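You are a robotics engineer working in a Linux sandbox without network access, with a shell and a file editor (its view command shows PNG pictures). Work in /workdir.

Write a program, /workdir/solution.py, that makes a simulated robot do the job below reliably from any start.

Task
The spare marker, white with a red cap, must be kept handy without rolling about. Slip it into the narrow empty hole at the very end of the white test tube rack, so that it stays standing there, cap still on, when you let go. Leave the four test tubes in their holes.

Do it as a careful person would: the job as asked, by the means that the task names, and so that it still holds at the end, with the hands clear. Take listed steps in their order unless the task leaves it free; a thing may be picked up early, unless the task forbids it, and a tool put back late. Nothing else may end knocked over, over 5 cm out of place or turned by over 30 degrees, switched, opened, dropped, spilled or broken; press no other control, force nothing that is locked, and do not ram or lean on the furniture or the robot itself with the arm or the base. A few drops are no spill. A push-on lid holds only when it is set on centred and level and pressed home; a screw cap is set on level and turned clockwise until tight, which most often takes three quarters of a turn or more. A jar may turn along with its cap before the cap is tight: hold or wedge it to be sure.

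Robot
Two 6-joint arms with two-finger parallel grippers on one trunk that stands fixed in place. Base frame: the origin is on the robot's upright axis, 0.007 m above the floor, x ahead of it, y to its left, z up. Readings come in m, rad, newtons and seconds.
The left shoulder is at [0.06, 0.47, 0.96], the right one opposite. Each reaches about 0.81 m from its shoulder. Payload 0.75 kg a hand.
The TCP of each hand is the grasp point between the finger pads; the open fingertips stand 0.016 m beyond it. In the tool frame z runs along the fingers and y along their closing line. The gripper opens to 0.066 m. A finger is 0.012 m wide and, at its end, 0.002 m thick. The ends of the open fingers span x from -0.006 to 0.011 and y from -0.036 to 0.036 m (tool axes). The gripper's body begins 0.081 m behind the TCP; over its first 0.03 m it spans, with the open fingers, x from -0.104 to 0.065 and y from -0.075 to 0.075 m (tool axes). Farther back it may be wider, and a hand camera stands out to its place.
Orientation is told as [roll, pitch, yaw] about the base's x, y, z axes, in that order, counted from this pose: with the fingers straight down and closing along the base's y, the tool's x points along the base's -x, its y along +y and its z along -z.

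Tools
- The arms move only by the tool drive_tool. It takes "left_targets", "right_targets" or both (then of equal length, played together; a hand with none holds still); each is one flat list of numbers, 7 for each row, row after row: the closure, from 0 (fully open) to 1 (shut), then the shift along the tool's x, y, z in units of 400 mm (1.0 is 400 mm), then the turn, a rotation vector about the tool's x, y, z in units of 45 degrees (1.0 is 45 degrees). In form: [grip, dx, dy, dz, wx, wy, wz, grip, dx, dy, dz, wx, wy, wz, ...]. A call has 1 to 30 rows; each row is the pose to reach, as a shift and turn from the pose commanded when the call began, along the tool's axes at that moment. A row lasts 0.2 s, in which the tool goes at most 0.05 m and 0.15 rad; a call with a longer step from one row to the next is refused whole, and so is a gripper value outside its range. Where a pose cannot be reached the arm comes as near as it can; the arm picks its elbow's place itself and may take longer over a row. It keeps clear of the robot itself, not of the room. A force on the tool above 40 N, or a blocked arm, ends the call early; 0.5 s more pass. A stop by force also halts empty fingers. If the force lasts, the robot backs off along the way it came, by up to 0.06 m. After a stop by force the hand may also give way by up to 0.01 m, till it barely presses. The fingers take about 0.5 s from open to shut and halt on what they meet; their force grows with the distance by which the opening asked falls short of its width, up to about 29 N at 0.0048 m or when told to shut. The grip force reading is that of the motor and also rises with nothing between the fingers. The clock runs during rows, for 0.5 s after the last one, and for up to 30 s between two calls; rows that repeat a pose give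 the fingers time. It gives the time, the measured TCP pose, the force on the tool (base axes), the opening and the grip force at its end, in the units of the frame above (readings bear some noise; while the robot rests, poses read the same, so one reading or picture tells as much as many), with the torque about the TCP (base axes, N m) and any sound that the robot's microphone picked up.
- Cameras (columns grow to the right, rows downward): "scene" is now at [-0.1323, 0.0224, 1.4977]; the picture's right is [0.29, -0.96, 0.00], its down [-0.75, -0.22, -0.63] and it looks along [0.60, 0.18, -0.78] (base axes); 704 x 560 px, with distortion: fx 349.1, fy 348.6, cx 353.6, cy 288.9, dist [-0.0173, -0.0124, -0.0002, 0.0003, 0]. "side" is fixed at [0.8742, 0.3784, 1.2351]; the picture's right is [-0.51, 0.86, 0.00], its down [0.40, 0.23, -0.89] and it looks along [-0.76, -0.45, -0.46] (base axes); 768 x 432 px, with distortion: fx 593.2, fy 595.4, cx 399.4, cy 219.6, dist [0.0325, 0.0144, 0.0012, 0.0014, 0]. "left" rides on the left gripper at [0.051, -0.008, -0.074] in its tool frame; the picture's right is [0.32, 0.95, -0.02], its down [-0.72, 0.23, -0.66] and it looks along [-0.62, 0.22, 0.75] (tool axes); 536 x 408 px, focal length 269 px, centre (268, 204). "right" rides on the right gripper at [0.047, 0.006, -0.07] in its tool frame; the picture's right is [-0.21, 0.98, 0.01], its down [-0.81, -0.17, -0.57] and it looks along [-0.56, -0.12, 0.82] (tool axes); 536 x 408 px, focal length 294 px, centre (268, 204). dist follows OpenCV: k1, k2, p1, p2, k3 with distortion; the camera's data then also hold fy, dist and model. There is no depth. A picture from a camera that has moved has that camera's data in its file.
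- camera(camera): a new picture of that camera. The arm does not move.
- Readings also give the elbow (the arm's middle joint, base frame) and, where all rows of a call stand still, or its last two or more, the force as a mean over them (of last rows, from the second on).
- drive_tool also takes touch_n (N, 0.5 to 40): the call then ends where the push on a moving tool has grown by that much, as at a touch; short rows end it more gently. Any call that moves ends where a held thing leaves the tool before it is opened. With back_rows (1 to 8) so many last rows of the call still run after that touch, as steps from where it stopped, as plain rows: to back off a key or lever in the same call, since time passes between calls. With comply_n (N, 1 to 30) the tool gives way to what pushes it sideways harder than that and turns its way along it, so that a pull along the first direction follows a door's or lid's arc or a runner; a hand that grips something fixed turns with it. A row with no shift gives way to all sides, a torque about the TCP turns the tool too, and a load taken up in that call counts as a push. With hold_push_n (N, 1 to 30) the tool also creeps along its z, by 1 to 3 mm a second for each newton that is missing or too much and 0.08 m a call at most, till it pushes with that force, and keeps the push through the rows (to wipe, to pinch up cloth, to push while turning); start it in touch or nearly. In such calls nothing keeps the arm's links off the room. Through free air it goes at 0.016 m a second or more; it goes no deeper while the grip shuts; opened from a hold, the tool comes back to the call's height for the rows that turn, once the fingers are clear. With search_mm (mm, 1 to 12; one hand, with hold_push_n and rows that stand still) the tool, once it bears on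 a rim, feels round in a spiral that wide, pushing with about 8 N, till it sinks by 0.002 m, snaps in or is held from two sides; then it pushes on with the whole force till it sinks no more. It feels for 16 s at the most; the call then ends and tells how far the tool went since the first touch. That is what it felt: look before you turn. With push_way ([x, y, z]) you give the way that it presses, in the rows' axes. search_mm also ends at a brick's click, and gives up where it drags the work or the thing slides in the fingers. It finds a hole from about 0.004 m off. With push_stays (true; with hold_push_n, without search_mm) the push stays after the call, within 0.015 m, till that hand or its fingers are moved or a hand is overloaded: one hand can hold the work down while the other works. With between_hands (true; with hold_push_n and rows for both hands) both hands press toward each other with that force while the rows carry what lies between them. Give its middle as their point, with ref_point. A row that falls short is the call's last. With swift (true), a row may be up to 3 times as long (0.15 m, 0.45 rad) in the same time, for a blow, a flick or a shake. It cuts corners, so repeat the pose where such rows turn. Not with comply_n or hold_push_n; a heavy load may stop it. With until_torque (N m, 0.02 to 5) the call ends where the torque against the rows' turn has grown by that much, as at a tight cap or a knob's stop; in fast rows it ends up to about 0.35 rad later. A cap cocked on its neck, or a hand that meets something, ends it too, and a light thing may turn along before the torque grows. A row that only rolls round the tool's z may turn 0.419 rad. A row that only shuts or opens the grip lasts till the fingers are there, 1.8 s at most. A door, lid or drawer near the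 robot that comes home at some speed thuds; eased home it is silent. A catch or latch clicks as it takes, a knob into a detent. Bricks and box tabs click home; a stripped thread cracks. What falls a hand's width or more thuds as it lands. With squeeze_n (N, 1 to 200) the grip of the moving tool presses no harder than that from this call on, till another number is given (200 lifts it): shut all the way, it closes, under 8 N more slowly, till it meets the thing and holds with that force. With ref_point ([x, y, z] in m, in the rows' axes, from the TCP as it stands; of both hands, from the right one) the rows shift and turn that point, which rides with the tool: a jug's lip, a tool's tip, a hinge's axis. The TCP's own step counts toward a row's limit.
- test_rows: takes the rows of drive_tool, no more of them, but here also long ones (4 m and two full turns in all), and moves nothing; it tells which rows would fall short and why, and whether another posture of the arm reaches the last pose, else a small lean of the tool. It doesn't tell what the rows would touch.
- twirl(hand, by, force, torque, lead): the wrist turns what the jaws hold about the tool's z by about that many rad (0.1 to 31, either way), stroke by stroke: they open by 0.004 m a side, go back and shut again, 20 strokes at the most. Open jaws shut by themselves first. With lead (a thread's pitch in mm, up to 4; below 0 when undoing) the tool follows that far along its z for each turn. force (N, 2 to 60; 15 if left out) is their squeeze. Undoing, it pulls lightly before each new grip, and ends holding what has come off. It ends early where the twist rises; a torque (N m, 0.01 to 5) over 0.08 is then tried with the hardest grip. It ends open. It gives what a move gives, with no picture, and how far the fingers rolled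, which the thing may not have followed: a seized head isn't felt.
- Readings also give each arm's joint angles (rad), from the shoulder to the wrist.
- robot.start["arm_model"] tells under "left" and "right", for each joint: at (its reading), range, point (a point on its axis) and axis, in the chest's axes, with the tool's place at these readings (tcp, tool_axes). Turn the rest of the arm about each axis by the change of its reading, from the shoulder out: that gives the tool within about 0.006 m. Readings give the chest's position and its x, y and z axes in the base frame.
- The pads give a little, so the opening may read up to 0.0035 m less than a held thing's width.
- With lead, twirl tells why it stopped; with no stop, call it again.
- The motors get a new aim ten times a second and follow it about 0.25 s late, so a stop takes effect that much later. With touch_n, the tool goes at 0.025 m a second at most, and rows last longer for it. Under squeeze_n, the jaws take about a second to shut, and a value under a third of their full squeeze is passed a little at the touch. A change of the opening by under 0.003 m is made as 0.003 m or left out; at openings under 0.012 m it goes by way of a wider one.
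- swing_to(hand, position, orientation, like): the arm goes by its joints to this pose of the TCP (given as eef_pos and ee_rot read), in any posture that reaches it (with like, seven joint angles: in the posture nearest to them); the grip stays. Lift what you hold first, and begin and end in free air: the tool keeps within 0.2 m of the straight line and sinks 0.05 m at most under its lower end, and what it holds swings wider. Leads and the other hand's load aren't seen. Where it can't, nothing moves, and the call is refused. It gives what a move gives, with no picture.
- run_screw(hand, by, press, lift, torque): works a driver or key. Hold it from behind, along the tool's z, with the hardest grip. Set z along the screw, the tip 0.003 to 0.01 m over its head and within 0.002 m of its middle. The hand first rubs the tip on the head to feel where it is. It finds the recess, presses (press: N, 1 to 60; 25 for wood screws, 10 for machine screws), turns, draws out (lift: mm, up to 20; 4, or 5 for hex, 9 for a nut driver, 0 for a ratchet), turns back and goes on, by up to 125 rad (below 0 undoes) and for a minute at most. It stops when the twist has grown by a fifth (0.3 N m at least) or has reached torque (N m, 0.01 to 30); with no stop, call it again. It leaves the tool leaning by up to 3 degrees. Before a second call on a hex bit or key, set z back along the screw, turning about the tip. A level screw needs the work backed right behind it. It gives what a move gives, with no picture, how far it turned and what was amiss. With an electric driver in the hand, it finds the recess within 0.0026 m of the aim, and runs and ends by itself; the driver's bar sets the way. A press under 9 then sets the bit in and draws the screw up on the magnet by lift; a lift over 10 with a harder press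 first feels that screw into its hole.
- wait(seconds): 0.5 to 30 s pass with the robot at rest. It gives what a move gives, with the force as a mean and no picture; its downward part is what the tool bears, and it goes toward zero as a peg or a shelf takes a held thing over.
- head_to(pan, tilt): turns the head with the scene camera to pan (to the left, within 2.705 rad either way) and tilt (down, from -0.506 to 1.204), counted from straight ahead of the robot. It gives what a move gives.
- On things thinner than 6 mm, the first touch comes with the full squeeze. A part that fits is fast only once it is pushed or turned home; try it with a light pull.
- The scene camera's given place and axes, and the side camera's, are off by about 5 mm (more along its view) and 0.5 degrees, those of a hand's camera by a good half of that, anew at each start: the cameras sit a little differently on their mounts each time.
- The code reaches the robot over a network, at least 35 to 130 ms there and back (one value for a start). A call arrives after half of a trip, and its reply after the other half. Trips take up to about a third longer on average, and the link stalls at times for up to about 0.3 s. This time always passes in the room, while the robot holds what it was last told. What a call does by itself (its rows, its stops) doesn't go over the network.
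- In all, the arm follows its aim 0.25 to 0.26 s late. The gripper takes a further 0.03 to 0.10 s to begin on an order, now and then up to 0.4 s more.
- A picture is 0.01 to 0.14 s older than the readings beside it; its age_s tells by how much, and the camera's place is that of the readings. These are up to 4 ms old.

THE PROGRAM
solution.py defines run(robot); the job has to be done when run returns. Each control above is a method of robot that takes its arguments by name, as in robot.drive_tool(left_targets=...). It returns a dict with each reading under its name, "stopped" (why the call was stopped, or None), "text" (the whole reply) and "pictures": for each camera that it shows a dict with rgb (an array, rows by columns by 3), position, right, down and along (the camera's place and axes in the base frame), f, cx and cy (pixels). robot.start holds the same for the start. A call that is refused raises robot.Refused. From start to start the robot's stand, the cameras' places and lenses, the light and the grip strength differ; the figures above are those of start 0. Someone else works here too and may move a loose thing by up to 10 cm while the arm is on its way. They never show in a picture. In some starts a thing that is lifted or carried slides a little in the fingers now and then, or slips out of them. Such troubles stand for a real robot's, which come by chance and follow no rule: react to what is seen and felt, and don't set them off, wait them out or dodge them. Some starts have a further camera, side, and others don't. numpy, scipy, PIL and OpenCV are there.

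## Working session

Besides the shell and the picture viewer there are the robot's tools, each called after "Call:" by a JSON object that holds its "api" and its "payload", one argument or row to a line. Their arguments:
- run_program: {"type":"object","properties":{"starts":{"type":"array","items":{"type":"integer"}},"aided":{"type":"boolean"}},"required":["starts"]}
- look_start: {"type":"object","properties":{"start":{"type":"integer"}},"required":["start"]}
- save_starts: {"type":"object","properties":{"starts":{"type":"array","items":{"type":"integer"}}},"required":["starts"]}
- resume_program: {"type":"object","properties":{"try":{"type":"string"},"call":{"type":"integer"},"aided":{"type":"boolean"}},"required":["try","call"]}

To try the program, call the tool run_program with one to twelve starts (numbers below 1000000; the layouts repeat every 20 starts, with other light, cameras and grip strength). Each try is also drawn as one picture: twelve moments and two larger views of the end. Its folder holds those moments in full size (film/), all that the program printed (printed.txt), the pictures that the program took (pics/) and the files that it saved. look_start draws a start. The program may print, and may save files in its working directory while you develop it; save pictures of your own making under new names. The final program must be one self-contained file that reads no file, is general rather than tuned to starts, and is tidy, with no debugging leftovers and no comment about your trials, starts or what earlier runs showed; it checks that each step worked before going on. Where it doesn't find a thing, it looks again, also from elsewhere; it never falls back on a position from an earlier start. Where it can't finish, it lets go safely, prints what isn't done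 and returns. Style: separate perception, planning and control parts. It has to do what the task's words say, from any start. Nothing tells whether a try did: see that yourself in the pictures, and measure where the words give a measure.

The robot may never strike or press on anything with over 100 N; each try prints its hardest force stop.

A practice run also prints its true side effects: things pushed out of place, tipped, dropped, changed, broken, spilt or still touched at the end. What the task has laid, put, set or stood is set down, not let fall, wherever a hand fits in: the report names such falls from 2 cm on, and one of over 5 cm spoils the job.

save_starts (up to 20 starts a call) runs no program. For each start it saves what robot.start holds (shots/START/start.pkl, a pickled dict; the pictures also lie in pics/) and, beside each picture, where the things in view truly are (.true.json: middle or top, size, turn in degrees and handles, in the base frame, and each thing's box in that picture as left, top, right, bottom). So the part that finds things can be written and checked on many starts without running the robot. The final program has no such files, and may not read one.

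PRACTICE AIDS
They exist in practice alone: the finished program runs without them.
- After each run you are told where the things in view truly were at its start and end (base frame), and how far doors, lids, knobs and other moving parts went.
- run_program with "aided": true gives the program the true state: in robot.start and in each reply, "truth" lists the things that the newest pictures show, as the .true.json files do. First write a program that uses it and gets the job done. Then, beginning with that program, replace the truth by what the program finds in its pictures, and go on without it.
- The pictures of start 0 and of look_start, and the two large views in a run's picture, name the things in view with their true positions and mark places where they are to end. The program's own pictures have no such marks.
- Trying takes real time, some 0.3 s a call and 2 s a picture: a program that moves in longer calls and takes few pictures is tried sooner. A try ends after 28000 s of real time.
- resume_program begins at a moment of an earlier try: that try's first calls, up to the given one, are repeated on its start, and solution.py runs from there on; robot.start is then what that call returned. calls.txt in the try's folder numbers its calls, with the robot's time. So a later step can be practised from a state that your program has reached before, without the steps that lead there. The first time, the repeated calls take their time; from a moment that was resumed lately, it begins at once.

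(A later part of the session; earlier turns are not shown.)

View /workdir/runs/014_start404/film.png

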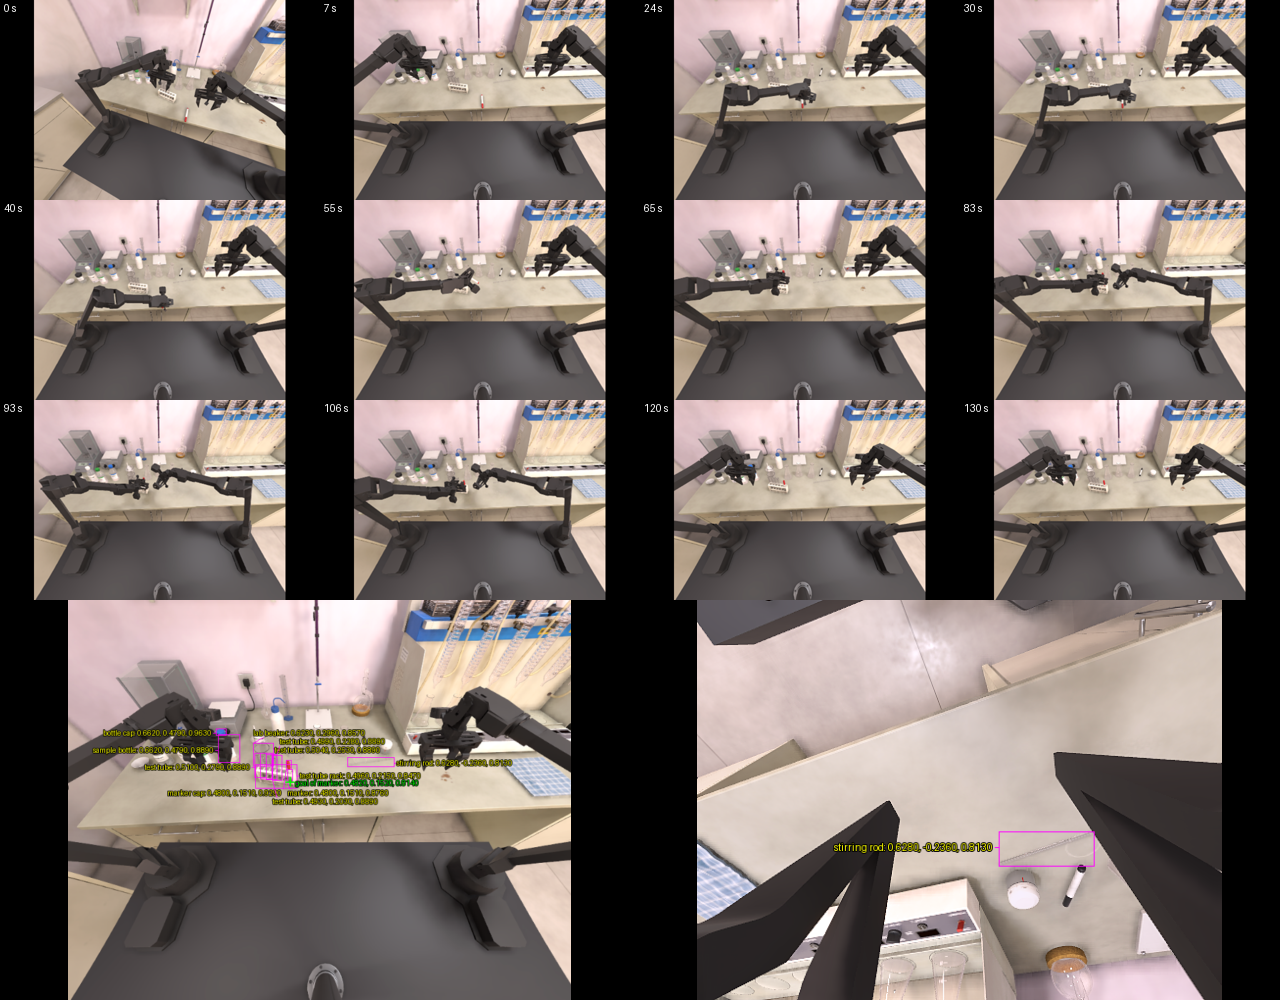

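```bash
cd /workdir && ls && wc -l src/*.py && cat dev/build.sh && cat src/6_task.py
```

```text
__pycache__
dev
pics
runs
shots
show_truth.py
solution.py
src
src_v1
src_v2
start0
tmp
  117 src/1_geometry.py
  359 src/2_vision.py
  133 src/3_finders.py
  302 src/4_planning.py
  133 src/5_control.py
  349 src/6_task.py
 1393 total
#!/bin/bash
cd /workdir; cat src/[0-9]_*.py > solution.py; [ "$1" = final ] || cat dev/hooks.py $@ >> solution.py; python3 -m py_compile solution.py
# ---------------------------------------------------------------------------
# The job
# ---------------------------------------------------------------------------

ATTEMPTS = 12
MISHAPS = (Setback, ValueError, ArithmeticError, cv2.error)
HEAD_POSES = ((0.0, 0.92), (0.5, 0.85), (-0.5, 0.85), (0.0, 1.15))
SWIVELS = np.arange(-18, 45.1, 1.5)


def levelled(view, body, rack):
    """Where a body is, once the camera's lean that the rack betrays is taken out."""
    turn = turn_onto(rack.pose.R[:, 2], UP)
    return type(body)(Pose(view.pose.p - turn @ view.pose.p, turn) @ body.pose)


class Watch:
    """Keeps track, by the free hand's camera, of the held marker and the rack."""

    def __init__(self, holder, watcher, held, rack):
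        self.holder, self.watcher = holder, watcher
        self.held, self.rack = held, rack.copy()
        self.scale = 1.0
        self.camera_error = self.eye = None

    @property
    def marker(self):
        return Marker(self.holder.pose @ self.held, self.scale)

    @property
    def height(self):
        return self.marker.tail[2] - self.rack.hole[2]

    def centred(self, slack):
        marker = self.marker
        aside = np.abs(self.rack.localise(marker.tail)[:2] - [HOLE_PLACES[-1], 0]).max()
        return aside < 0.0008 * slack and angle_between(marker.axis, UP) < 1.2 * DEG * slack

    def _look(self):
        if not self.holder.holds_marker:
            raise Setback("the marker has left the fingers")
        return self.watcher.view()

    def register(self):
        """A picture whose camera is placed by the rack that it shows."""
        view = self._look()
        seen = find_rack_near(view, self.rack)
        if seen is None or np.linalg.norm(levelled(view, seen, seen).hole - self.rack.hole) > 0.04:
            raise Setback("the rack is not where it was")
        self.camera_error = self.rack.pose @ seen.pose.inverse()
        view.pose = self.camera_error @ view.pose
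        return view

    def acquire(self):
        """Find both things afresh in one picture."""
        view, expected = self.register(), self.marker
        marker = find_marker_again(view, expected, expected.pose.R[:, 1], SWIVELS)
        if marker is None:
            raise Setback("the held marker is not seen")
        self.held = in_hand(self.holder.pose, marker)
        return view

    def triangulate(self, views):
        """Fit the marker and the cameras to pictures from two places, the newest last."""
        marker, read = self.marker, self.camera_error.inverse() @ views[-1].pose
        fit = Fit({marker: freedom(0.02, (5, 5, 0), 0.003, 0.5), **{view: freedom(0.01, 3) for view in views}})
        fit.align([(view, marker, self.rack) for view in views], (12, 6))
        fit.align([(view, *pair) for view in views for pair in ((marker, self.rack), (self.rack, marker))],
                  (3, 2, 1.5, 1.5))
        if not all(self._shows_both(view, marker) for view in views):
            raise Setback("the two views of the marker disagree")
        self.held, self.scale = in_hand(self.holder.pose, marker), marker.scale
        self.camera_error = views[-1].pose @ read.inverse()

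    def _shows_both(self, view, marker):
        return clarity(view, self.rack, marker) > CLEAR_RACK and clarity(view, marker, self.rack) > CLEAR_MARKER

    def track(self, sideways=0.0003):
        """Follow both things through a new picture; the fingers fix the marker sideways."""
        view, marker = self._look(), self.marker
        read = view.pose
        view.pose = self.camera_error @ read
        Fit({view: freedom(0.0005, 0.15), self.rack: freedom((0.003, 0.003, 0), (0, 0, 2))}).align(
            [(view, self.rack, marker)], (4, 3, 2, 1.5, 1.5))
        tail_hidden = self.rack.hides(view.pose.p, marker.place(np.outer((0, PLUG_LENGTH), UP))).all()
        slack = freedom((0.0005 if tail_hidden else 0.004, sideways, 0.006),
                        (sideways / CAP_MIDDLE / DEG, 0.3 if tail_hidden else 3, 0), bloom=0.5)
        Fit({marker: slack}).align([(view, marker, self.rack)], (14, 8, 4, 2, 2))
        if clarity(view, marker, self.rack) < 1.2 * CLEAR_MARKER:
            slid = find_marker_near(view, self.marker, marker.pose.R[:, 1], SWIVELS, slack, behind=self.rack)
            if slid and clarity(view, slid, self.rack) > clarity(view, marker, self.rack) + 0.1:
                marker = slid
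        if not self._shows_both(view, marker):
            raise Setback("lost sight of the marker or the rack")
        self.held = in_hand(self.holder.pose, marker)
        self.camera_error, self.eye = view.pose @ read.inverse(), view.pose.p
        return view

    def rests_at(self, height):
        """Correct the marker's place along the line of sight by the height at which it was felt to rest."""
        if abs(self.height - height) < 0.003:
            self.held = in_hand(self.holder.pose, self.marker.slid_to(self.eye, self.rack.hole[2] + height))


class Job:
    """The steps of the job, each checked before the next."""

    def __init__(self, robot):
        self.link = Link(robot)
        self.arms = [Arm(self.link, "left"), Arm(self.link, "right")]
        self.holder = self.watcher = self.tilt = None
        self.rack = self.rack_from_head = self.home = None

    def go(self, arm, goal):
        held = grip(self.tilt) if arm.holds_marker else None
        arm.follow(plan_route(arm, goal, self.rack, held) if self.rack else arm.kinematics.swing(arm.pose, goal))

    def park(self, arm):
        bench = self.rack.bench if self.rack else max(a.pose.p[2] for a in self.arms) - SAFE_HEIGHT
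        goal = park_pose(arm, bench)
        if np.linalg.norm(arm.pose.p - goal.p) > 0.06:
            self.go(arm, goal)

    def views(self):
        """Pictures of the bench from ever more places."""
        for pan, tilt in HEAD_POSES:
            self.link.call("head_to", pan=pan, tilt=tilt)
            yield self.link.view("scene")
        if "side" in self.link.robot.start["pictures"]:
            yield self.link.view("side")
        for arm, pose in plan_searches(self.arms, self.rack) if self.rack else ():
            self.go(arm, pose)
            view = arm.view()
            self.park(arm)
            yield view

    def survey(self):
        """Find the rack and the marker, be it on the bench or in the rack."""
        for arm in self.arms:
            self.park(arm)
        marker, inspected = None, False
        for view in self.views():
            marker = find_free_marker(view, self.home and self.home.bench) or marker
            home = self.home or marker
            if home and not inspected:
                self.rack_from_head = find_rack_on_bench(view, home.bench)
                if self.rack_from_head:
                    self.home = home
                    marker, inspected = self.inspect_rack() or marker, True
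            if marker and inspected:
                return marker
        raise Setback("the rack is not found" if marker else "the marker is not found")

    def inspect_rack(self):
        """Place the rack and tell its empty end by a hand camera; returns the marker if it stands in it."""
        seen = self.rack_from_head.pose
        along = seen.R[:, 0] * (np.sign(seen.R[:, 0] @ self.rack.pose.R[:, 0]) if self.rack else 1)
        self.rack = Rack(Pose(seen.p, frame(UP, along)))
        for arm, pose in plan_inspections(self.arms, self.rack)[:4]:
            self.go(arm, pose)
            view = arm.view()
            self.park(arm)
            rack = find_rack_near(view, self.rack)
            rack = rack and point_to_empty_end(view, rack)
            if rack:
                self.rack = levelled(view, rack, rack)
                marker = find_marker_in_rack(view, rack)
                return marker and levelled(view, marker, rack)
        raise Setback("the empty end of the rack is not found")

    def check_rack_unmoved(self):
        view, before = self.link.view("scene"), self.rack_from_head
        now = find_rack_on_bench(view, self.home.bench) or before
        elsewhere = np.linalg.norm(flat(now.pose.p - before.pose.p)) > 0.03
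        if elsewhere and clarity(view, now) > clarity(view, before) + 0.1:
            raise Setback("the rack has been moved")

    def close_in(self, marker, pose_for, hinge):
        """Bring the open fingers to a pose that follows from the marker, as their own camera sees it."""
        arm = self.holder
        for _ in range(4):
            arm.move(pose_for(marker))
            marker = find_marker_again(arm.view(), marker, hinge)
            if marker is None:
                raise Setback("the marker is not where it was")
            if np.linalg.norm(flat(pose_for(marker).p - arm.pose.p)) < 0.006:
                return marker
        raise Setback("the marker does not lie still")

    def shut(self):
        self.holder.set_opening(0.0)
        if not self.holder.holds_marker:
            raise Setback("the fingers missed the marker")

    def pick_lying(self, marker):
        arm = self.holder
        for _ in range(3):
            self.go(arm, plan_first_look(arm, marker, self.tilt, self.rack))
            self.check_rack_unmoved()
            view = arm.view()
            expected, marker = marker, find_free_marker(view) or find_marker_again(view, marker, UP)
            if marker is None or not np.isfinite(grasp_cost(arm, marker, self.tilt, self.rack)):
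                raise Setback("the marker is not where it was")
            if np.linalg.norm(marker.tail - expected.tail) < 0.05:
                break
        arm.set_opening(LOOSE_OPENING + 0.004)
        marker = self.close_in(marker, lambda m: grasp_pose(m, self.tilt).shifted(UP * 0.028), UP)
        grasp = grasp_pose(marker, self.tilt)
        arm.move(grasp.shifted(UP * 0.01), step=0.008)
        if not arm.lower(grasp.shifted(-UP * 0.015), np.zeros(3)):
            raise Setback("the fingers did not feel the bench")
        self.shut()
        lifted = grasp.shifted(UP * 0.03)
        arm.move(lifted, step=0.008)
        arm.move(plan_carry(arm, lifted, grip(self.tilt), self.rack))

    def pick_upright(self, marker, side):
        """Take the marker where it stands on the bench, in the wrong hole or not fully seated."""
        def astride(marker, back=0.0):
            pose = grasp_pose(marker, self.tilt, side)
            return pose.shifted(-back * pose.R[:, 2])

        arm = self.holder
        self.go(arm, arm.kinematics.raised(astride(marker, 0.07), self.rack.bench + SAFE_HEIGHT))
        marker = self.close_in(marker, lambda m: astride(m, 0.07), arm.pose.R[:, 2])
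        arm.set_opening(LOOSE_OPENING)
        marker = self.close_in(marker, lambda m: astride(m, 0.035), arm.pose.R[:, 2])
        arm.move(astride(marker), step=0.008)
        arm.nudge(astride(marker), np.zeros(3))
        self.shut()
        arm.move(arm.pose.shifted(marker.axis * (HOLE_DEPTH + ABOVE_HOLE)), step=0.006)

    def put_down(self):
        arm = self.holder
        rest = plan_rest(arm, self.home, self.tilt, self.rack)
        self.go(arm, rest.shifted(UP * 0.04))
        if not arm.lower(rest.shifted(-UP * 0.04), np.zeros(3)):
            raise Setback("the fingers did not feel the bench")
        arm.set_opening(LOOSE_OPENING)
        arm.move(rest.shifted(UP * 0.06), step=0.01)

    def bring_over_hole(self, approach):
        """Turn the marker upright, bring it over the hole and measure where it is from two sides."""
        holder, watcher, rack = self.holder, self.watcher, self.rack
        watch = Watch(holder, watcher, grip(self.tilt), rack)
        waiting = waiting_pose(watch.held, rack, approach.azimuth)
        self.go(holder, waiting.shifted(-0.05 * heading(approach.azimuth)))
        self.check_rack_unmoved()
        holder.move(waiting)
        first, second = approach.viewpoints
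        self.go(watcher, first)
        watch.acquire()
        hover, seated = (upright_pose(watch.held, rack.hole + UP * h, approach.azimuth) for h in (0.022, -HOLE_DEPTH))
        if max(holder.kinematics.stretch(hover), holder.kinematics.stretch(seated)) > 0.99:
            raise Setback("the hole cannot be reached with this grip")
        holder.move(hover, step=0.008)
        views = [watch.track(sideways=0.004)]
        watcher.move(second)
        views.append(watch.register())
        watch.triangulate(views)
        return watch

    def thread(self, watch, direction, depth):
        """Centre the tail over the hole in the plate at this depth and pass it through."""
        def goal(height):
            return upright_pose(watch.held, watch.rack.hole + UP * (height - depth), direction), watch.held.p

        for _ in range(6):
            self.holder.lower(*goal(0.009), step=0.007)
            for patience in np.arange(1, 2, 0.08):
                if watch.centred(patience) and watch.height + depth > 0.002:
                    watch.track()
                    if watch.centred(patience + 0.25):
                        break
                self.holder.nudge(*goal(0.007), rise=None if watch.height + depth < 0.004 else 0.0)
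            blocked = self.holder.lower(*goal(-0.009), step=0.004)
            watch.track()
            if watch.height + depth < -0.004:
                return
            if blocked:
                watch.rests_at(-depth)
        raise Setback("the marker does not go into the hole")

    def insert(self):
        holder = self.holder
        approach = plan_approach(holder, self.watcher, grip(self.tilt), self.rack)
        if approach.viewpoints is None:
            raise Setback("this hand cannot reach the hole")
        watch = self.bring_over_hole(approach)
        try:
            for depth in (0.0, SHELF_DEPTH):
                self.thread(watch, approach.azimuth, depth)
            floor = watch.rack.hole - UP * (HOLE_DEPTH + 0.004)
            holder.lower(upright_pose(watch.held, floor, approach.azimuth), watch.held.p)
            watch.track()
            if not watch.marker.seated_in(watch.rack):
                raise Setback("the marker is not seated")
        except Setback:
            holder.move(holder.pose.shifted(UP * max(0.0, ABOVE_HOLE - watch.height)), step=0.006)
            raise
        holder.set_opening(LOOSE_OPENING)
        holder.move(holder.pose.shifted(0.06 * UP - 0.05 * heading(approach.azimuth)), step=0.008)
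        holder.set_opening(FULL_OPENING)
        self.park(self.watcher)

    def pick(self, marker):
        roles = plan_roles(self.arms, marker, self.rack)
        if roles is None:
            raise Setback("no hand reaches the marker")
        _, self.holder, self.watcher, self.tilt, side = roles
        if marker.upright:
            self.pick_upright(marker, side)
        else:
            self.pick_lying(marker)

    def free_hands(self):
        """After a setback: lay the marker down if it is held, and take both hands away."""
        if self.holder is None:
            return
        self.park(self.watcher)
        if self.holder.holds_marker:
            self.holder.failures += 1
            self.put_down()
        self.park(self.holder)
        self.holder.set_opening(FULL_OPENING)


def run(robot):
    job, trouble = Job(robot), "it did not stay there"
    for attempts_left in range(ATTEMPTS, -1, -1):
        try:
            marker = job.survey()
            if marker.seated_in(job.rack):
                print("The marker stands in the end hole of the rack.")
                break
            if attempts_left:
                job.pick(marker)
                job.insert()
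        except MISHAPS as mishap:
            trouble = mishap
            print("Starting again:", mishap)
            for _ in range(3):
                with contextlib.suppress(*MISHAPS):
                    job.free_hands()
                    break
    else:
        print("Not done: the marker is not seen standing in the end hole;", trouble)
    if job.link.heard_pop:
        print("Not sure: a pop was heard, so the cap may have come loose.")
```

```bash
cd /workdir && cat src/1_geometry.py src/2_vision.py
```

```text
"""Stand the red-capped marker in the empty end hole of the test tube rack.

One hand takes the marker with tilted fingers, turns it cap up and lowers it
into the hole, guided by the camera of the other hand.
"""
import contextlib
import itertools
from collections import namedtuple

import cv2
import numpy as np
from scipy import ndimage
from scipy.spatial.transform import Rotation

# ---------------------------------------------------------------------------
# Geometry and the shapes of the things (metres, radians)
# ---------------------------------------------------------------------------

DEG = np.pi / 180
UP = np.array([0.0, 0.0, 1.0])

MARKER_LENGTH = 0.134
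MARKER_RADIUS = 0.0077
CAP_START = 0.0945
CAP_MIDDLE = (CAP_START + MARKER_LENGTH) / 2
PLUG_LENGTH = 0.008

RACK_LENGTH, RACK_WIDTH, RACK_HEIGHT = 0.168, 0.044, 0.075
RACK_SHEET = 0.004
SHELF_DEPTH = 0.0488
HOLE_WIDTH = 0.021
HOLE_DEPTH = RACK_HEIGHT - RACK_SHEET
HOLE_PLACES = (np.arange(6) - 2.5) * 0.026
TUBE_RADIUS = 0.009
TUBE_RISE = 0.079


class Setback(Exception):
    """A step did not work."""


def unit(v):
    v = np.asarray(v, float)
    return v / np.maximum(np.linalg.norm(v, axis=-1, keepdims=True), 1e-12)


def rot(vector):
    return cv2.Rodrigues(np.asarray(vector, float))[0]


def rotvec(matrix):
    return Rotation.from_matrix(matrix).as_rotvec()


def wrap(angle):
    return (angle + np.pi) % (2 * np.pi) - np.pi


def heading(angle):
    return np.array([np.cos(angle), np.sin(angle), 0.0])


def azimuth(v):
    return np.arctan2(v[1], v[0])


def flat(v):
    return v * [1.0, 1.0, 0.0]


def angle_between(a, b):
    return np.arccos(np.clip(unit(a) @ unit(b), -1, 1))


def angle_about(axis, a, b):
    """Signed turn about a unit axis that takes a toward b."""
    a, b = a - axis * (axis @ a), b - axis * (axis @ b)
    return np.arctan2(axis @ np.cross(a, b), a @ b)


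def turn_onto(a, b):
    """Shortest rotation that takes direction a onto direction b."""
    return rot(unit(np.cross(a, b)) * angle_between(a, b))


def frame(z, toward_x):
    """Axes with the given z, and x as near to toward_x as it can be."""
    z = unit(z)
    y = unit(np.cross(z, toward_x))
    return np.column_stack([np.cross(y, z), y, z])


class Pose(namedtuple("Pose", "p R")):
    """A place and three axes (the columns of R)."""

    def to_world(self, points):
        return np.asarray(points) @ self.R.T + self.p

    def to_local(self, points):
        return (points - self.p) @ self.R

    def inverse(self):
        return Pose(-self.p @ self.R, self.R.T)

    def __matmul__(self, other):
        return Pose(self.to_world(other.p), self.R @ other.R)

    def shifted(self, shift):
        return Pose(self.p + shift, self.R)

    def steps_to(self, goal, step, turn):
        """Even steps up to the goal, none longer than step or turn."""
        shift, spin = goal.p - self.p, rotvec(goal.R @ self.R.T)
        n = int(max(np.linalg.norm(shift) / step, np.linalg.norm(spin) / turn)) + 1
        return [Pose(self.p + shift * k / n, rot(spin * k / n) @ self.R) for k in range(1, n + 1)]


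# ---------------------------------------------------------------------------
# Perception: edge models fitted to pictures
# ---------------------------------------------------------------------------

class Body:
    """Something whose pose a fit may change; bloom widens its outline in pixels."""

    def __init__(self, pose, scale=1.0):
        self.pose, self.scale, self.bloom = pose, scale, 0.0

    def place(self, points):
        return self.pose.to_world(np.asarray(points) * self.scale)

    def localise(self, points):
        return self.pose.to_local(points) / self.scale

    def copy(self):
        return type(self)(self.pose, self.scale)


class Edges:
    """Gradient of one picture channel, and a field of its edge directions and usable pixels."""

    def __init__(self, channel, signed, floor, usable):
        self.signed, self.usable = signed, usable
        self.gradient = np.dstack([ndimage.gaussian_filter(channel, 0.8, order=o)
                                   for o in ((0, 1), (1, 0))])
        size = np.linalg.norm(self.gradient, axis=2)
        self.noise = max(floor, 1.5 * np.median(size[usable])) if usable.any() else floor
        self.gradient *= usable[..., None]
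        self.field = np.dstack([self.code(self.gradient / np.hypot(size, self.noise)[..., None]), usable])

    def code(self, v):
        """Directions as they are, or with doubled angle where their sign is unknown."""
        if not self.signed:
            v = np.stack([v[..., 0] ** 2 - v[..., 1] ** 2, 2 * v[..., 0] * v[..., 1]], axis=-1)
        return v.astype(np.float32)


def sample(image, pixels):
    """Bilinear values of an image at (..., 2) pixel places; zero outside."""
    shape = pixels.shape[:-1] + image.shape[2:]
    if pixels.size == 0:
        return np.zeros(shape, np.float32)
    places = np.clip(pixels, -5e3, 5e3).reshape(len(pixels), -1, 2).astype(np.float32)
    return cv2.remap(image.astype(np.float32, copy=False), places, None, cv2.INTER_LINEAR).reshape(shape)


class View(Body):
    """A picture with its camera, and its brightness and redness edges."""

    def __init__(self, picture):
        axes = np.column_stack([picture["right"], picture["down"], picture["along"]])
        super().__init__(Pose(np.array(picture["position"], float), rot(rotvec(axes))))
        self.focal = np.array([picture["f"], picture.get("fy", picture["f"])])
        self.centre = np.array([picture["cx"], picture["cy"]])
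        rgb = np.asarray(picture["rgb"], np.float32)
        self.size = np.array(rgb.shape[1::-1])
        if picture.get("dist") is not None:
            lens = np.diag([*self.focal, 1.0])
            lens[:2, 2] = self.centre
            rgb = cv2.undistort(rgb, lens, np.array(picture["dist"], float))
        peak = cv2.blur(rgb.max(axis=2), (3, 3))
        level = np.percentile(peak, 85)
        rgb /= np.maximum(np.median(rgb[peak >= 0.6 * level], axis=0), 1.0)
        self.brightness = np.log(rgb.mean(axis=2) + 0.25)
        self.redness = rgb[..., 0] - rgb[..., 1:].mean(axis=2)
        self.rgb = rgb
        self.is_red = (self.redness > 0.1) & (self.redness > 0.22 * rgb[..., 0])
        unhidden = ~self._robot_mask((peak < 0.42 * level) & ~self.is_red)
        self.grey = Edges(self.brightness, False, 0.004, unhidden)
        self.red = Edges(self.redness, True, 0.02, unhidden | ndimage.binary_dilation(self.is_red, iterations=3))

    @staticmethod
    def _robot_mask(dark):
        """The large dark areas, which are the robot's own parts."""
        dark = cv2.morphologyEx(dark.astype(np.uint8), cv2.MORPH_OPEN, np.ones((3, 3), np.uint8))
        _, labels, stats, _ = cv2.connectedComponentsWithStats(dark)
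        large = (stats[:, cv2.CC_STAT_AREA] > 1200)[labels] & (dark > 0)
        return cv2.dilate(large.astype(np.uint8), np.ones((9, 9), np.uint8)) > 0

    def project(self, points):
        local = self.pose.to_local(points)
        return local[..., :2] / np.maximum(local[..., 2:], 1e-3) * self.focal + self.centre

    def ray(self, pixel):
        return self.pose.R @ unit([*((pixel - self.centre) / self.focal), 1.0])

    def contains(self, pixels, margin=2):
        return np.all((pixels >= margin) & (pixels < self.size - 1 - margin), axis=-1)


def rack_parts():
    """The rack's boxes, and points with directions along its edges."""
    x, y, half = RACK_LENGTH / 2, RACK_WIDTH / 2, HOLE_WIDTH / 2
    inner = x - RACK_SHEET
    bars = np.r_[-inner, np.ravel(HOLE_PLACES[:, None] + [-half, half]), inner].reshape(-1, 2)
    boxes = [[(-x, -y, -RACK_HEIGHT), (x, y, -HOLE_DEPTH)]]
    lines = []
    for top in (0.0, -SHELF_DEPTH):
        under = top - RACK_SHEET
        boxes += [[(-x, -y, under), (x, -half, top)], [(-x, half, under), (x, y, top)]]
        boxes += [[(a, -y, under), (b, y, top)] for a, b in bars]
        for z, s in itertools.product((top, under), (-1, 1)):
            lines.append([(-inner, s * y, z), (inner, s * y, z)])
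            for c in HOLE_PLACES:
                lines.append([(c - half, s * half, z), (c + half, s * half, z)])
                lines.append([(c + s * half, -half, z), (c + s * half, half, z)])
    for end in (-1, 1):
        boxes.append(np.sort([(end * inner, -y, -RACK_HEIGHT), (end * x, y, 0.0)], axis=0))
        lines.append([(end * x, -y, 0.0), (end * x, y, 0.0)])
        lines += [[(end * a, s * y, -HOLE_DEPTH), (end * a, s * y, -RACK_SHEET)]
                  for a in (x, inner) for s in (-1, 1)]
    points, directions = [], []
    for a, b in np.array(lines):
        length = np.linalg.norm(b - a)
        along = np.linspace(0.003, length - 0.003, int(length / 0.004))
        points.append(a + along[:, None] * unit(b - a))
        directions.append(np.tile(unit(b - a), (len(along), 1)))
    return np.array(boxes), np.vstack(points), np.vstack(directions)


class Rack(Body):
    """Origin in the middle of the top plate, z up, x toward the empty end."""

    channel, least_support = "grey", 0.0
    boxes, points, directions = rack_parts()

    @property
    def hole(self):
        return self.place([HOLE_PLACES[-1], 0, 0])

    @property
    def bench(self):
        return self.pose.p[2] - RACK_HEIGHT

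    def hides(self, eye, points, margin=(0.0, 0.0, 0.002)):
        """Which points the rack, grown by a margin, hides from the eye."""
        points = self.localise(points)
        rays = unit(self.localise(eye) - points)[:, None, None] + 1e-9
        cuts = (self.boxes + np.outer((-1, 1), margin) - points[:, None, None]) / rays
        enter, leave = cuts.min(axis=2).max(axis=2), cuts.max(axis=2).min(axis=2)
        return ((leave > enter) & (leave > 0)).any(axis=1)

    def outline(self, eye):
        shown = ~self.hides(eye, self.place(self.points), -1e-4)
        return self.points[shown], self.directions[shown]


class Marker(Body):
    """Origin at the tail with its red plug, z toward the red cap."""

    channel, least_support = "red", 0.5
    red_parts = ((0.0, PLUG_LENGTH), (CAP_START, MARKER_LENGTH))

    @property
    def tail(self):
        return self.pose.p

    @property
    def axis(self):
        return self.pose.R[:, 2]

    @property
    def upright(self):
        return self.axis[2] > 0.8

    @property
    def bench(self):
        """Height of what it lies on."""
        return self.tail[2] - MARKER_RADIUS

    def slid_to(self, eye, height):
        """The marker moved along the line of sight until its tail is at this height."""
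        sight = self.tail - eye
        return Marker(self.pose.shifted(sight * (height - self.tail[2]) / sight[2]))

    def stands_in(self, rack, place):
        """Whether it passes, cap up, through the hole at this place along the rack."""
        tail, top = rack.localise(self.place([0 * UP, MARKER_LENGTH * UP]))
        if not tail[2] < 0 < top[2]:
            return False
        crossing = tail + (top - tail) * tail[2] / (tail[2] - top[2])
        return np.abs(crossing - [place, 0, 0]).max() < HOLE_WIDTH / 2

    def seated_in(self, rack):
        return self.stands_in(rack, HOLE_PLACES[-1]) and rack.localise(self.tail)[2] < 0.008 - HOLE_DEPTH

    def hides(self, eye, points):
        """Which points the marker hides from the eye."""
        points = self.localise(points)
        rays = self.localise(eye) - points
        nearest = -np.sum(flat(points) * rays, axis=1) / np.sum(flat(rays) ** 2, axis=1)
        at = points + np.clip(nearest, 0, 1)[:, None] * rays
        return ((np.linalg.norm(flat(at), axis=1) < MARKER_RADIUS + 0.001)
                & (at[:, 2] > -MARKER_RADIUS) & (at[:, 2] < MARKER_LENGTH))

    def outline(self, eye):
        """Points round the red parts, all directed the same way round."""
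        eye = self.localise(eye)
        points, directions = [], []
        half = np.arccos(min(0.95, MARKER_RADIUS / max(np.hypot(*eye[:2]), 1e-6)))
        for low, high in self.red_parts:
            for side in (-1, 1):
                for z in np.linspace(low + 0.002, high - 0.003, int((high - low) / 0.002) + 2):
                    points.append(heading(azimuth(eye) + side * half) * MARKER_RADIUS + z * UP)
                    directions.append(side * UP)
            for z, end in ((low, -1), (high, 1)):
                far_side = end * (eye[2] - z) > 0 and z in (0.0, MARKER_LENGTH)
                for angle in azimuth(eye) + far_side * np.pi + np.linspace(-0.9, 0.9, 9):
                    points.append(heading(angle) * MARKER_RADIUS + z * UP)
                    directions.append(heading(angle + np.pi / 2) * (end if far_side else -end))
        return np.array(points), np.array(directions)


class Trace:
    """The part of a body's outline that a view can show."""

    def __init__(self, view, body, behind=None):
        self.view, self.body, self.edges = view, body, getattr(view, body.channel)
        self.points, self.directions = body.outline(view.pose.p)
        if behind is not None:
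            self.keep(~behind.hides(view.pose.p, body.place(self.points)))
        self.targets = self.normals = self.weights = None

    def keep(self, which):
        self.points, self.directions = self.points[which], self.directions[which]

    def pixels(self):
        return self.view.project(self.body.place(self.points))

    def pixels_and_normals(self):
        pixels = self.pixels()
        along = unit(self.view.project(self.body.place(self.points + 1e-3 * self.directions)) - pixels)
        return pixels, along[:, ::-1] * [1, -1]

    def in_sight(self):
        pixels = self.pixels()
        return self.view.contains(pixels) & (sample(self.edges.usable, pixels) > 0.5)

    def support(self):
        """For each point, from -1 to 1, how well the picture shows an edge there."""
        pixels, normals = self.pixels_and_normals()
        found = sample(self.edges.field, pixels - self.body.bloom * normals)
        return np.sum(found[:, :2] * self.edges.code(normals), axis=1)

    def score(self):
        """Edges that show count for the body, missing ones against it, hidden ones not at all."""
        return self.support().sum() - self.body.least_support * self.in_sight().sum()

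    def best_shift(self, reach):
        """The shift within reach pixels at which the outline fits best, and its score."""
        pixels, normals = self.pixels_and_normals()
        near = self.view.contains(pixels, -reach)
        if near.sum() < 10:
            return np.zeros(2), 0.0
        cells = np.round(pixels[near]).astype(int)
        corner = cells.min(axis=0)
        cells -= corner
        stencil = np.zeros((*(cells.max(axis=0)[::-1] + 1), 3), np.float32)
        weights = np.c_[self.edges.code(normals[near]), np.full(len(cells), -self.body.least_support)]
        np.add.at(stencil, (cells[:, 1], cells[:, 0]), weights)
        window = cv2.warpAffine(self.edges.field, np.c_[np.eye(2), reach - corner],
                                (stencil.shape[1] + 2 * reach, stencil.shape[0] + 2 * reach))
        scores = cv2.GaussianBlur(cv2.matchTemplate(window, stencil, cv2.TM_CCORR), (0, 0), 0.7)
        _, best, _, where = cv2.minMaxLoc(scores)
        return np.array(where, float) - reach, best

    def aim_at_shift(self, shift):
        pixels, self.normals = self.pixels_and_normals()
        self.targets, self.weights = pixels + shift, np.ones(len(pixels))
        return self

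    def aim_at_edges(self, reach):
        """Give each point the likeliest edge within about reach pixels as its target."""
        self.keep(self.in_sight())
        pixels, self.normals = self.pixels_and_normals()
        offsets = np.arange(-reach - 1, reach + 1.01, 0.5)
        places = pixels[:, None] + offsets[:, None] * self.normals[:, None]
        along = (self.normals[:, ::-1] * [-1, 1])[:, None]
        gradient = sum(sample(self.edges.gradient, places + k * along) for k in (-1.3, 0, 1.3)) / 3
        slope = np.sum(gradient * self.normals[:, None], axis=2)
        slope = np.maximum(slope, 0) if self.edges.signed else np.abs(slope)
        before, middle, after = slope[:, :-2], slope[:, 1:-1], slope[:, 2:]
        askew = np.abs(np.sum(gradient * along, axis=2))[:, 1:-1]
        peaks = middle * ((middle > before) & (middle >= after) & (middle > 1.5 * askew))
        pick = np.arange(len(pixels)), np.argmax(peaks * np.exp(-(offsets[1:-1] / reach) ** 2), axis=1)
        bend = np.maximum(2 * middle[pick] - before[pick] - after[pick], 1e-9)
        found = offsets[1:-1][pick[1]] + 0.25 * np.clip((after[pick] - before[pick]) / bend, -1, 1)
        self.targets = pixels + found[:, None] * self.normals
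        self.weights = peaks[pick] ** 2 / (peaks[pick] ** 2 + (1.5 * self.edges.noise) ** 2)
        return self

    def misses(self):
        return np.sum((self.pixels() - self.targets) * self.normals, axis=1) - self.body.bloom


def freedom(shift=0.0, turn=0.0, scale=0.0, bloom=0.0):
    """How far a body may be from where it is thought, along and about its own axes."""
    return np.r_[np.ones(3) * shift, np.ones(3) * turn * DEG, scale, bloom]


class Fit:
    """Robust least squares that moves bodies, within their freedom, onto picture edges."""

    def __init__(self, freedoms):
        self.anchors = [(body, body.pose, body.scale) for body in freedoms]
        self.spread = np.concatenate(list(freedoms.values()))
        self.free = np.flatnonzero(self.spread)
        self.state = np.zeros(len(self.free))

    def _misses(self, state, traces):
        change = np.zeros(len(self.spread))
        change[self.free] = state * self.spread[self.free]
        for (body, pose, scale), c in zip(self.anchors, change.reshape(len(self.anchors), -1)):
            body.pose, body.scale, body.bloom = pose @ Pose(c[:3], rot(c[3:6])), scale * (1 + c[6]), c[7]
        return np.concatenate([trace.misses() for trace in traces])

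    def solve(self, traces, tolerance):
        trust = np.concatenate([trace.weights for trace in traces])
        identity = np.eye(len(self.state))
        for _ in range(3):
            misses = self._misses(self.state, traces)
            slopes = np.array([self._misses(self.state + 1e-3 * e, traces) - misses for e in identity]) / 1e-3
            weighted = slopes * trust / (1 + (misses / tolerance) ** 2) ** 2
            self.state -= np.linalg.solve(weighted @ slopes.T + identity, weighted @ misses + self.state)
        self._misses(self.state, traces)

    def align(self, sights, reaches):
        """Fit sights, each the arguments of a Trace, to ever nearer edges."""
        for reach in reaches:
            self.solve([Trace(*sight).aim_at_edges(reach) for sight in sights], 0.6 * reach)


def lock_on(view, guesses, reach, slack, tries=8):
    """Slide each guess over the picture, refine the best ones and rank them by their score."""
    trace, seen_from, scored = None, None, []
    for guess in guesses:
        direction = guess.localise(view.pose.p)
        if trace is None or angle_between(direction, seen_from) > 15 * DEG:
            trace, seen_from = Trace(view, guess), direction
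        trace.body = guess
        scored.append((guess, *trace.best_shift(reach)))
    ranked = []
    for guess, shift, _ in sorted(scored, key=lambda s: -s[2])[:tries]:
        fit = Fit({guess: slack})
        fit.solve([Trace(view, guess).aim_at_shift(shift)], 1e3)
        fit.align([(view, guess)], (5, 4, 3, 2, 2, 1.5))
        ranked.append((Trace(view, guess).score(), guess))
    return sorted(ranked, key=lambda r: -r[0])


def clarity(view, body, behind=None):
    """Mean support of the part of a body's outline that is in sight."""
    trace = Trace(view, body, behind)
    shown = trace.in_sight()
    return trace.support()[shown].sum() / max(shown.sum(), 0.4 * len(shown), 1)
```

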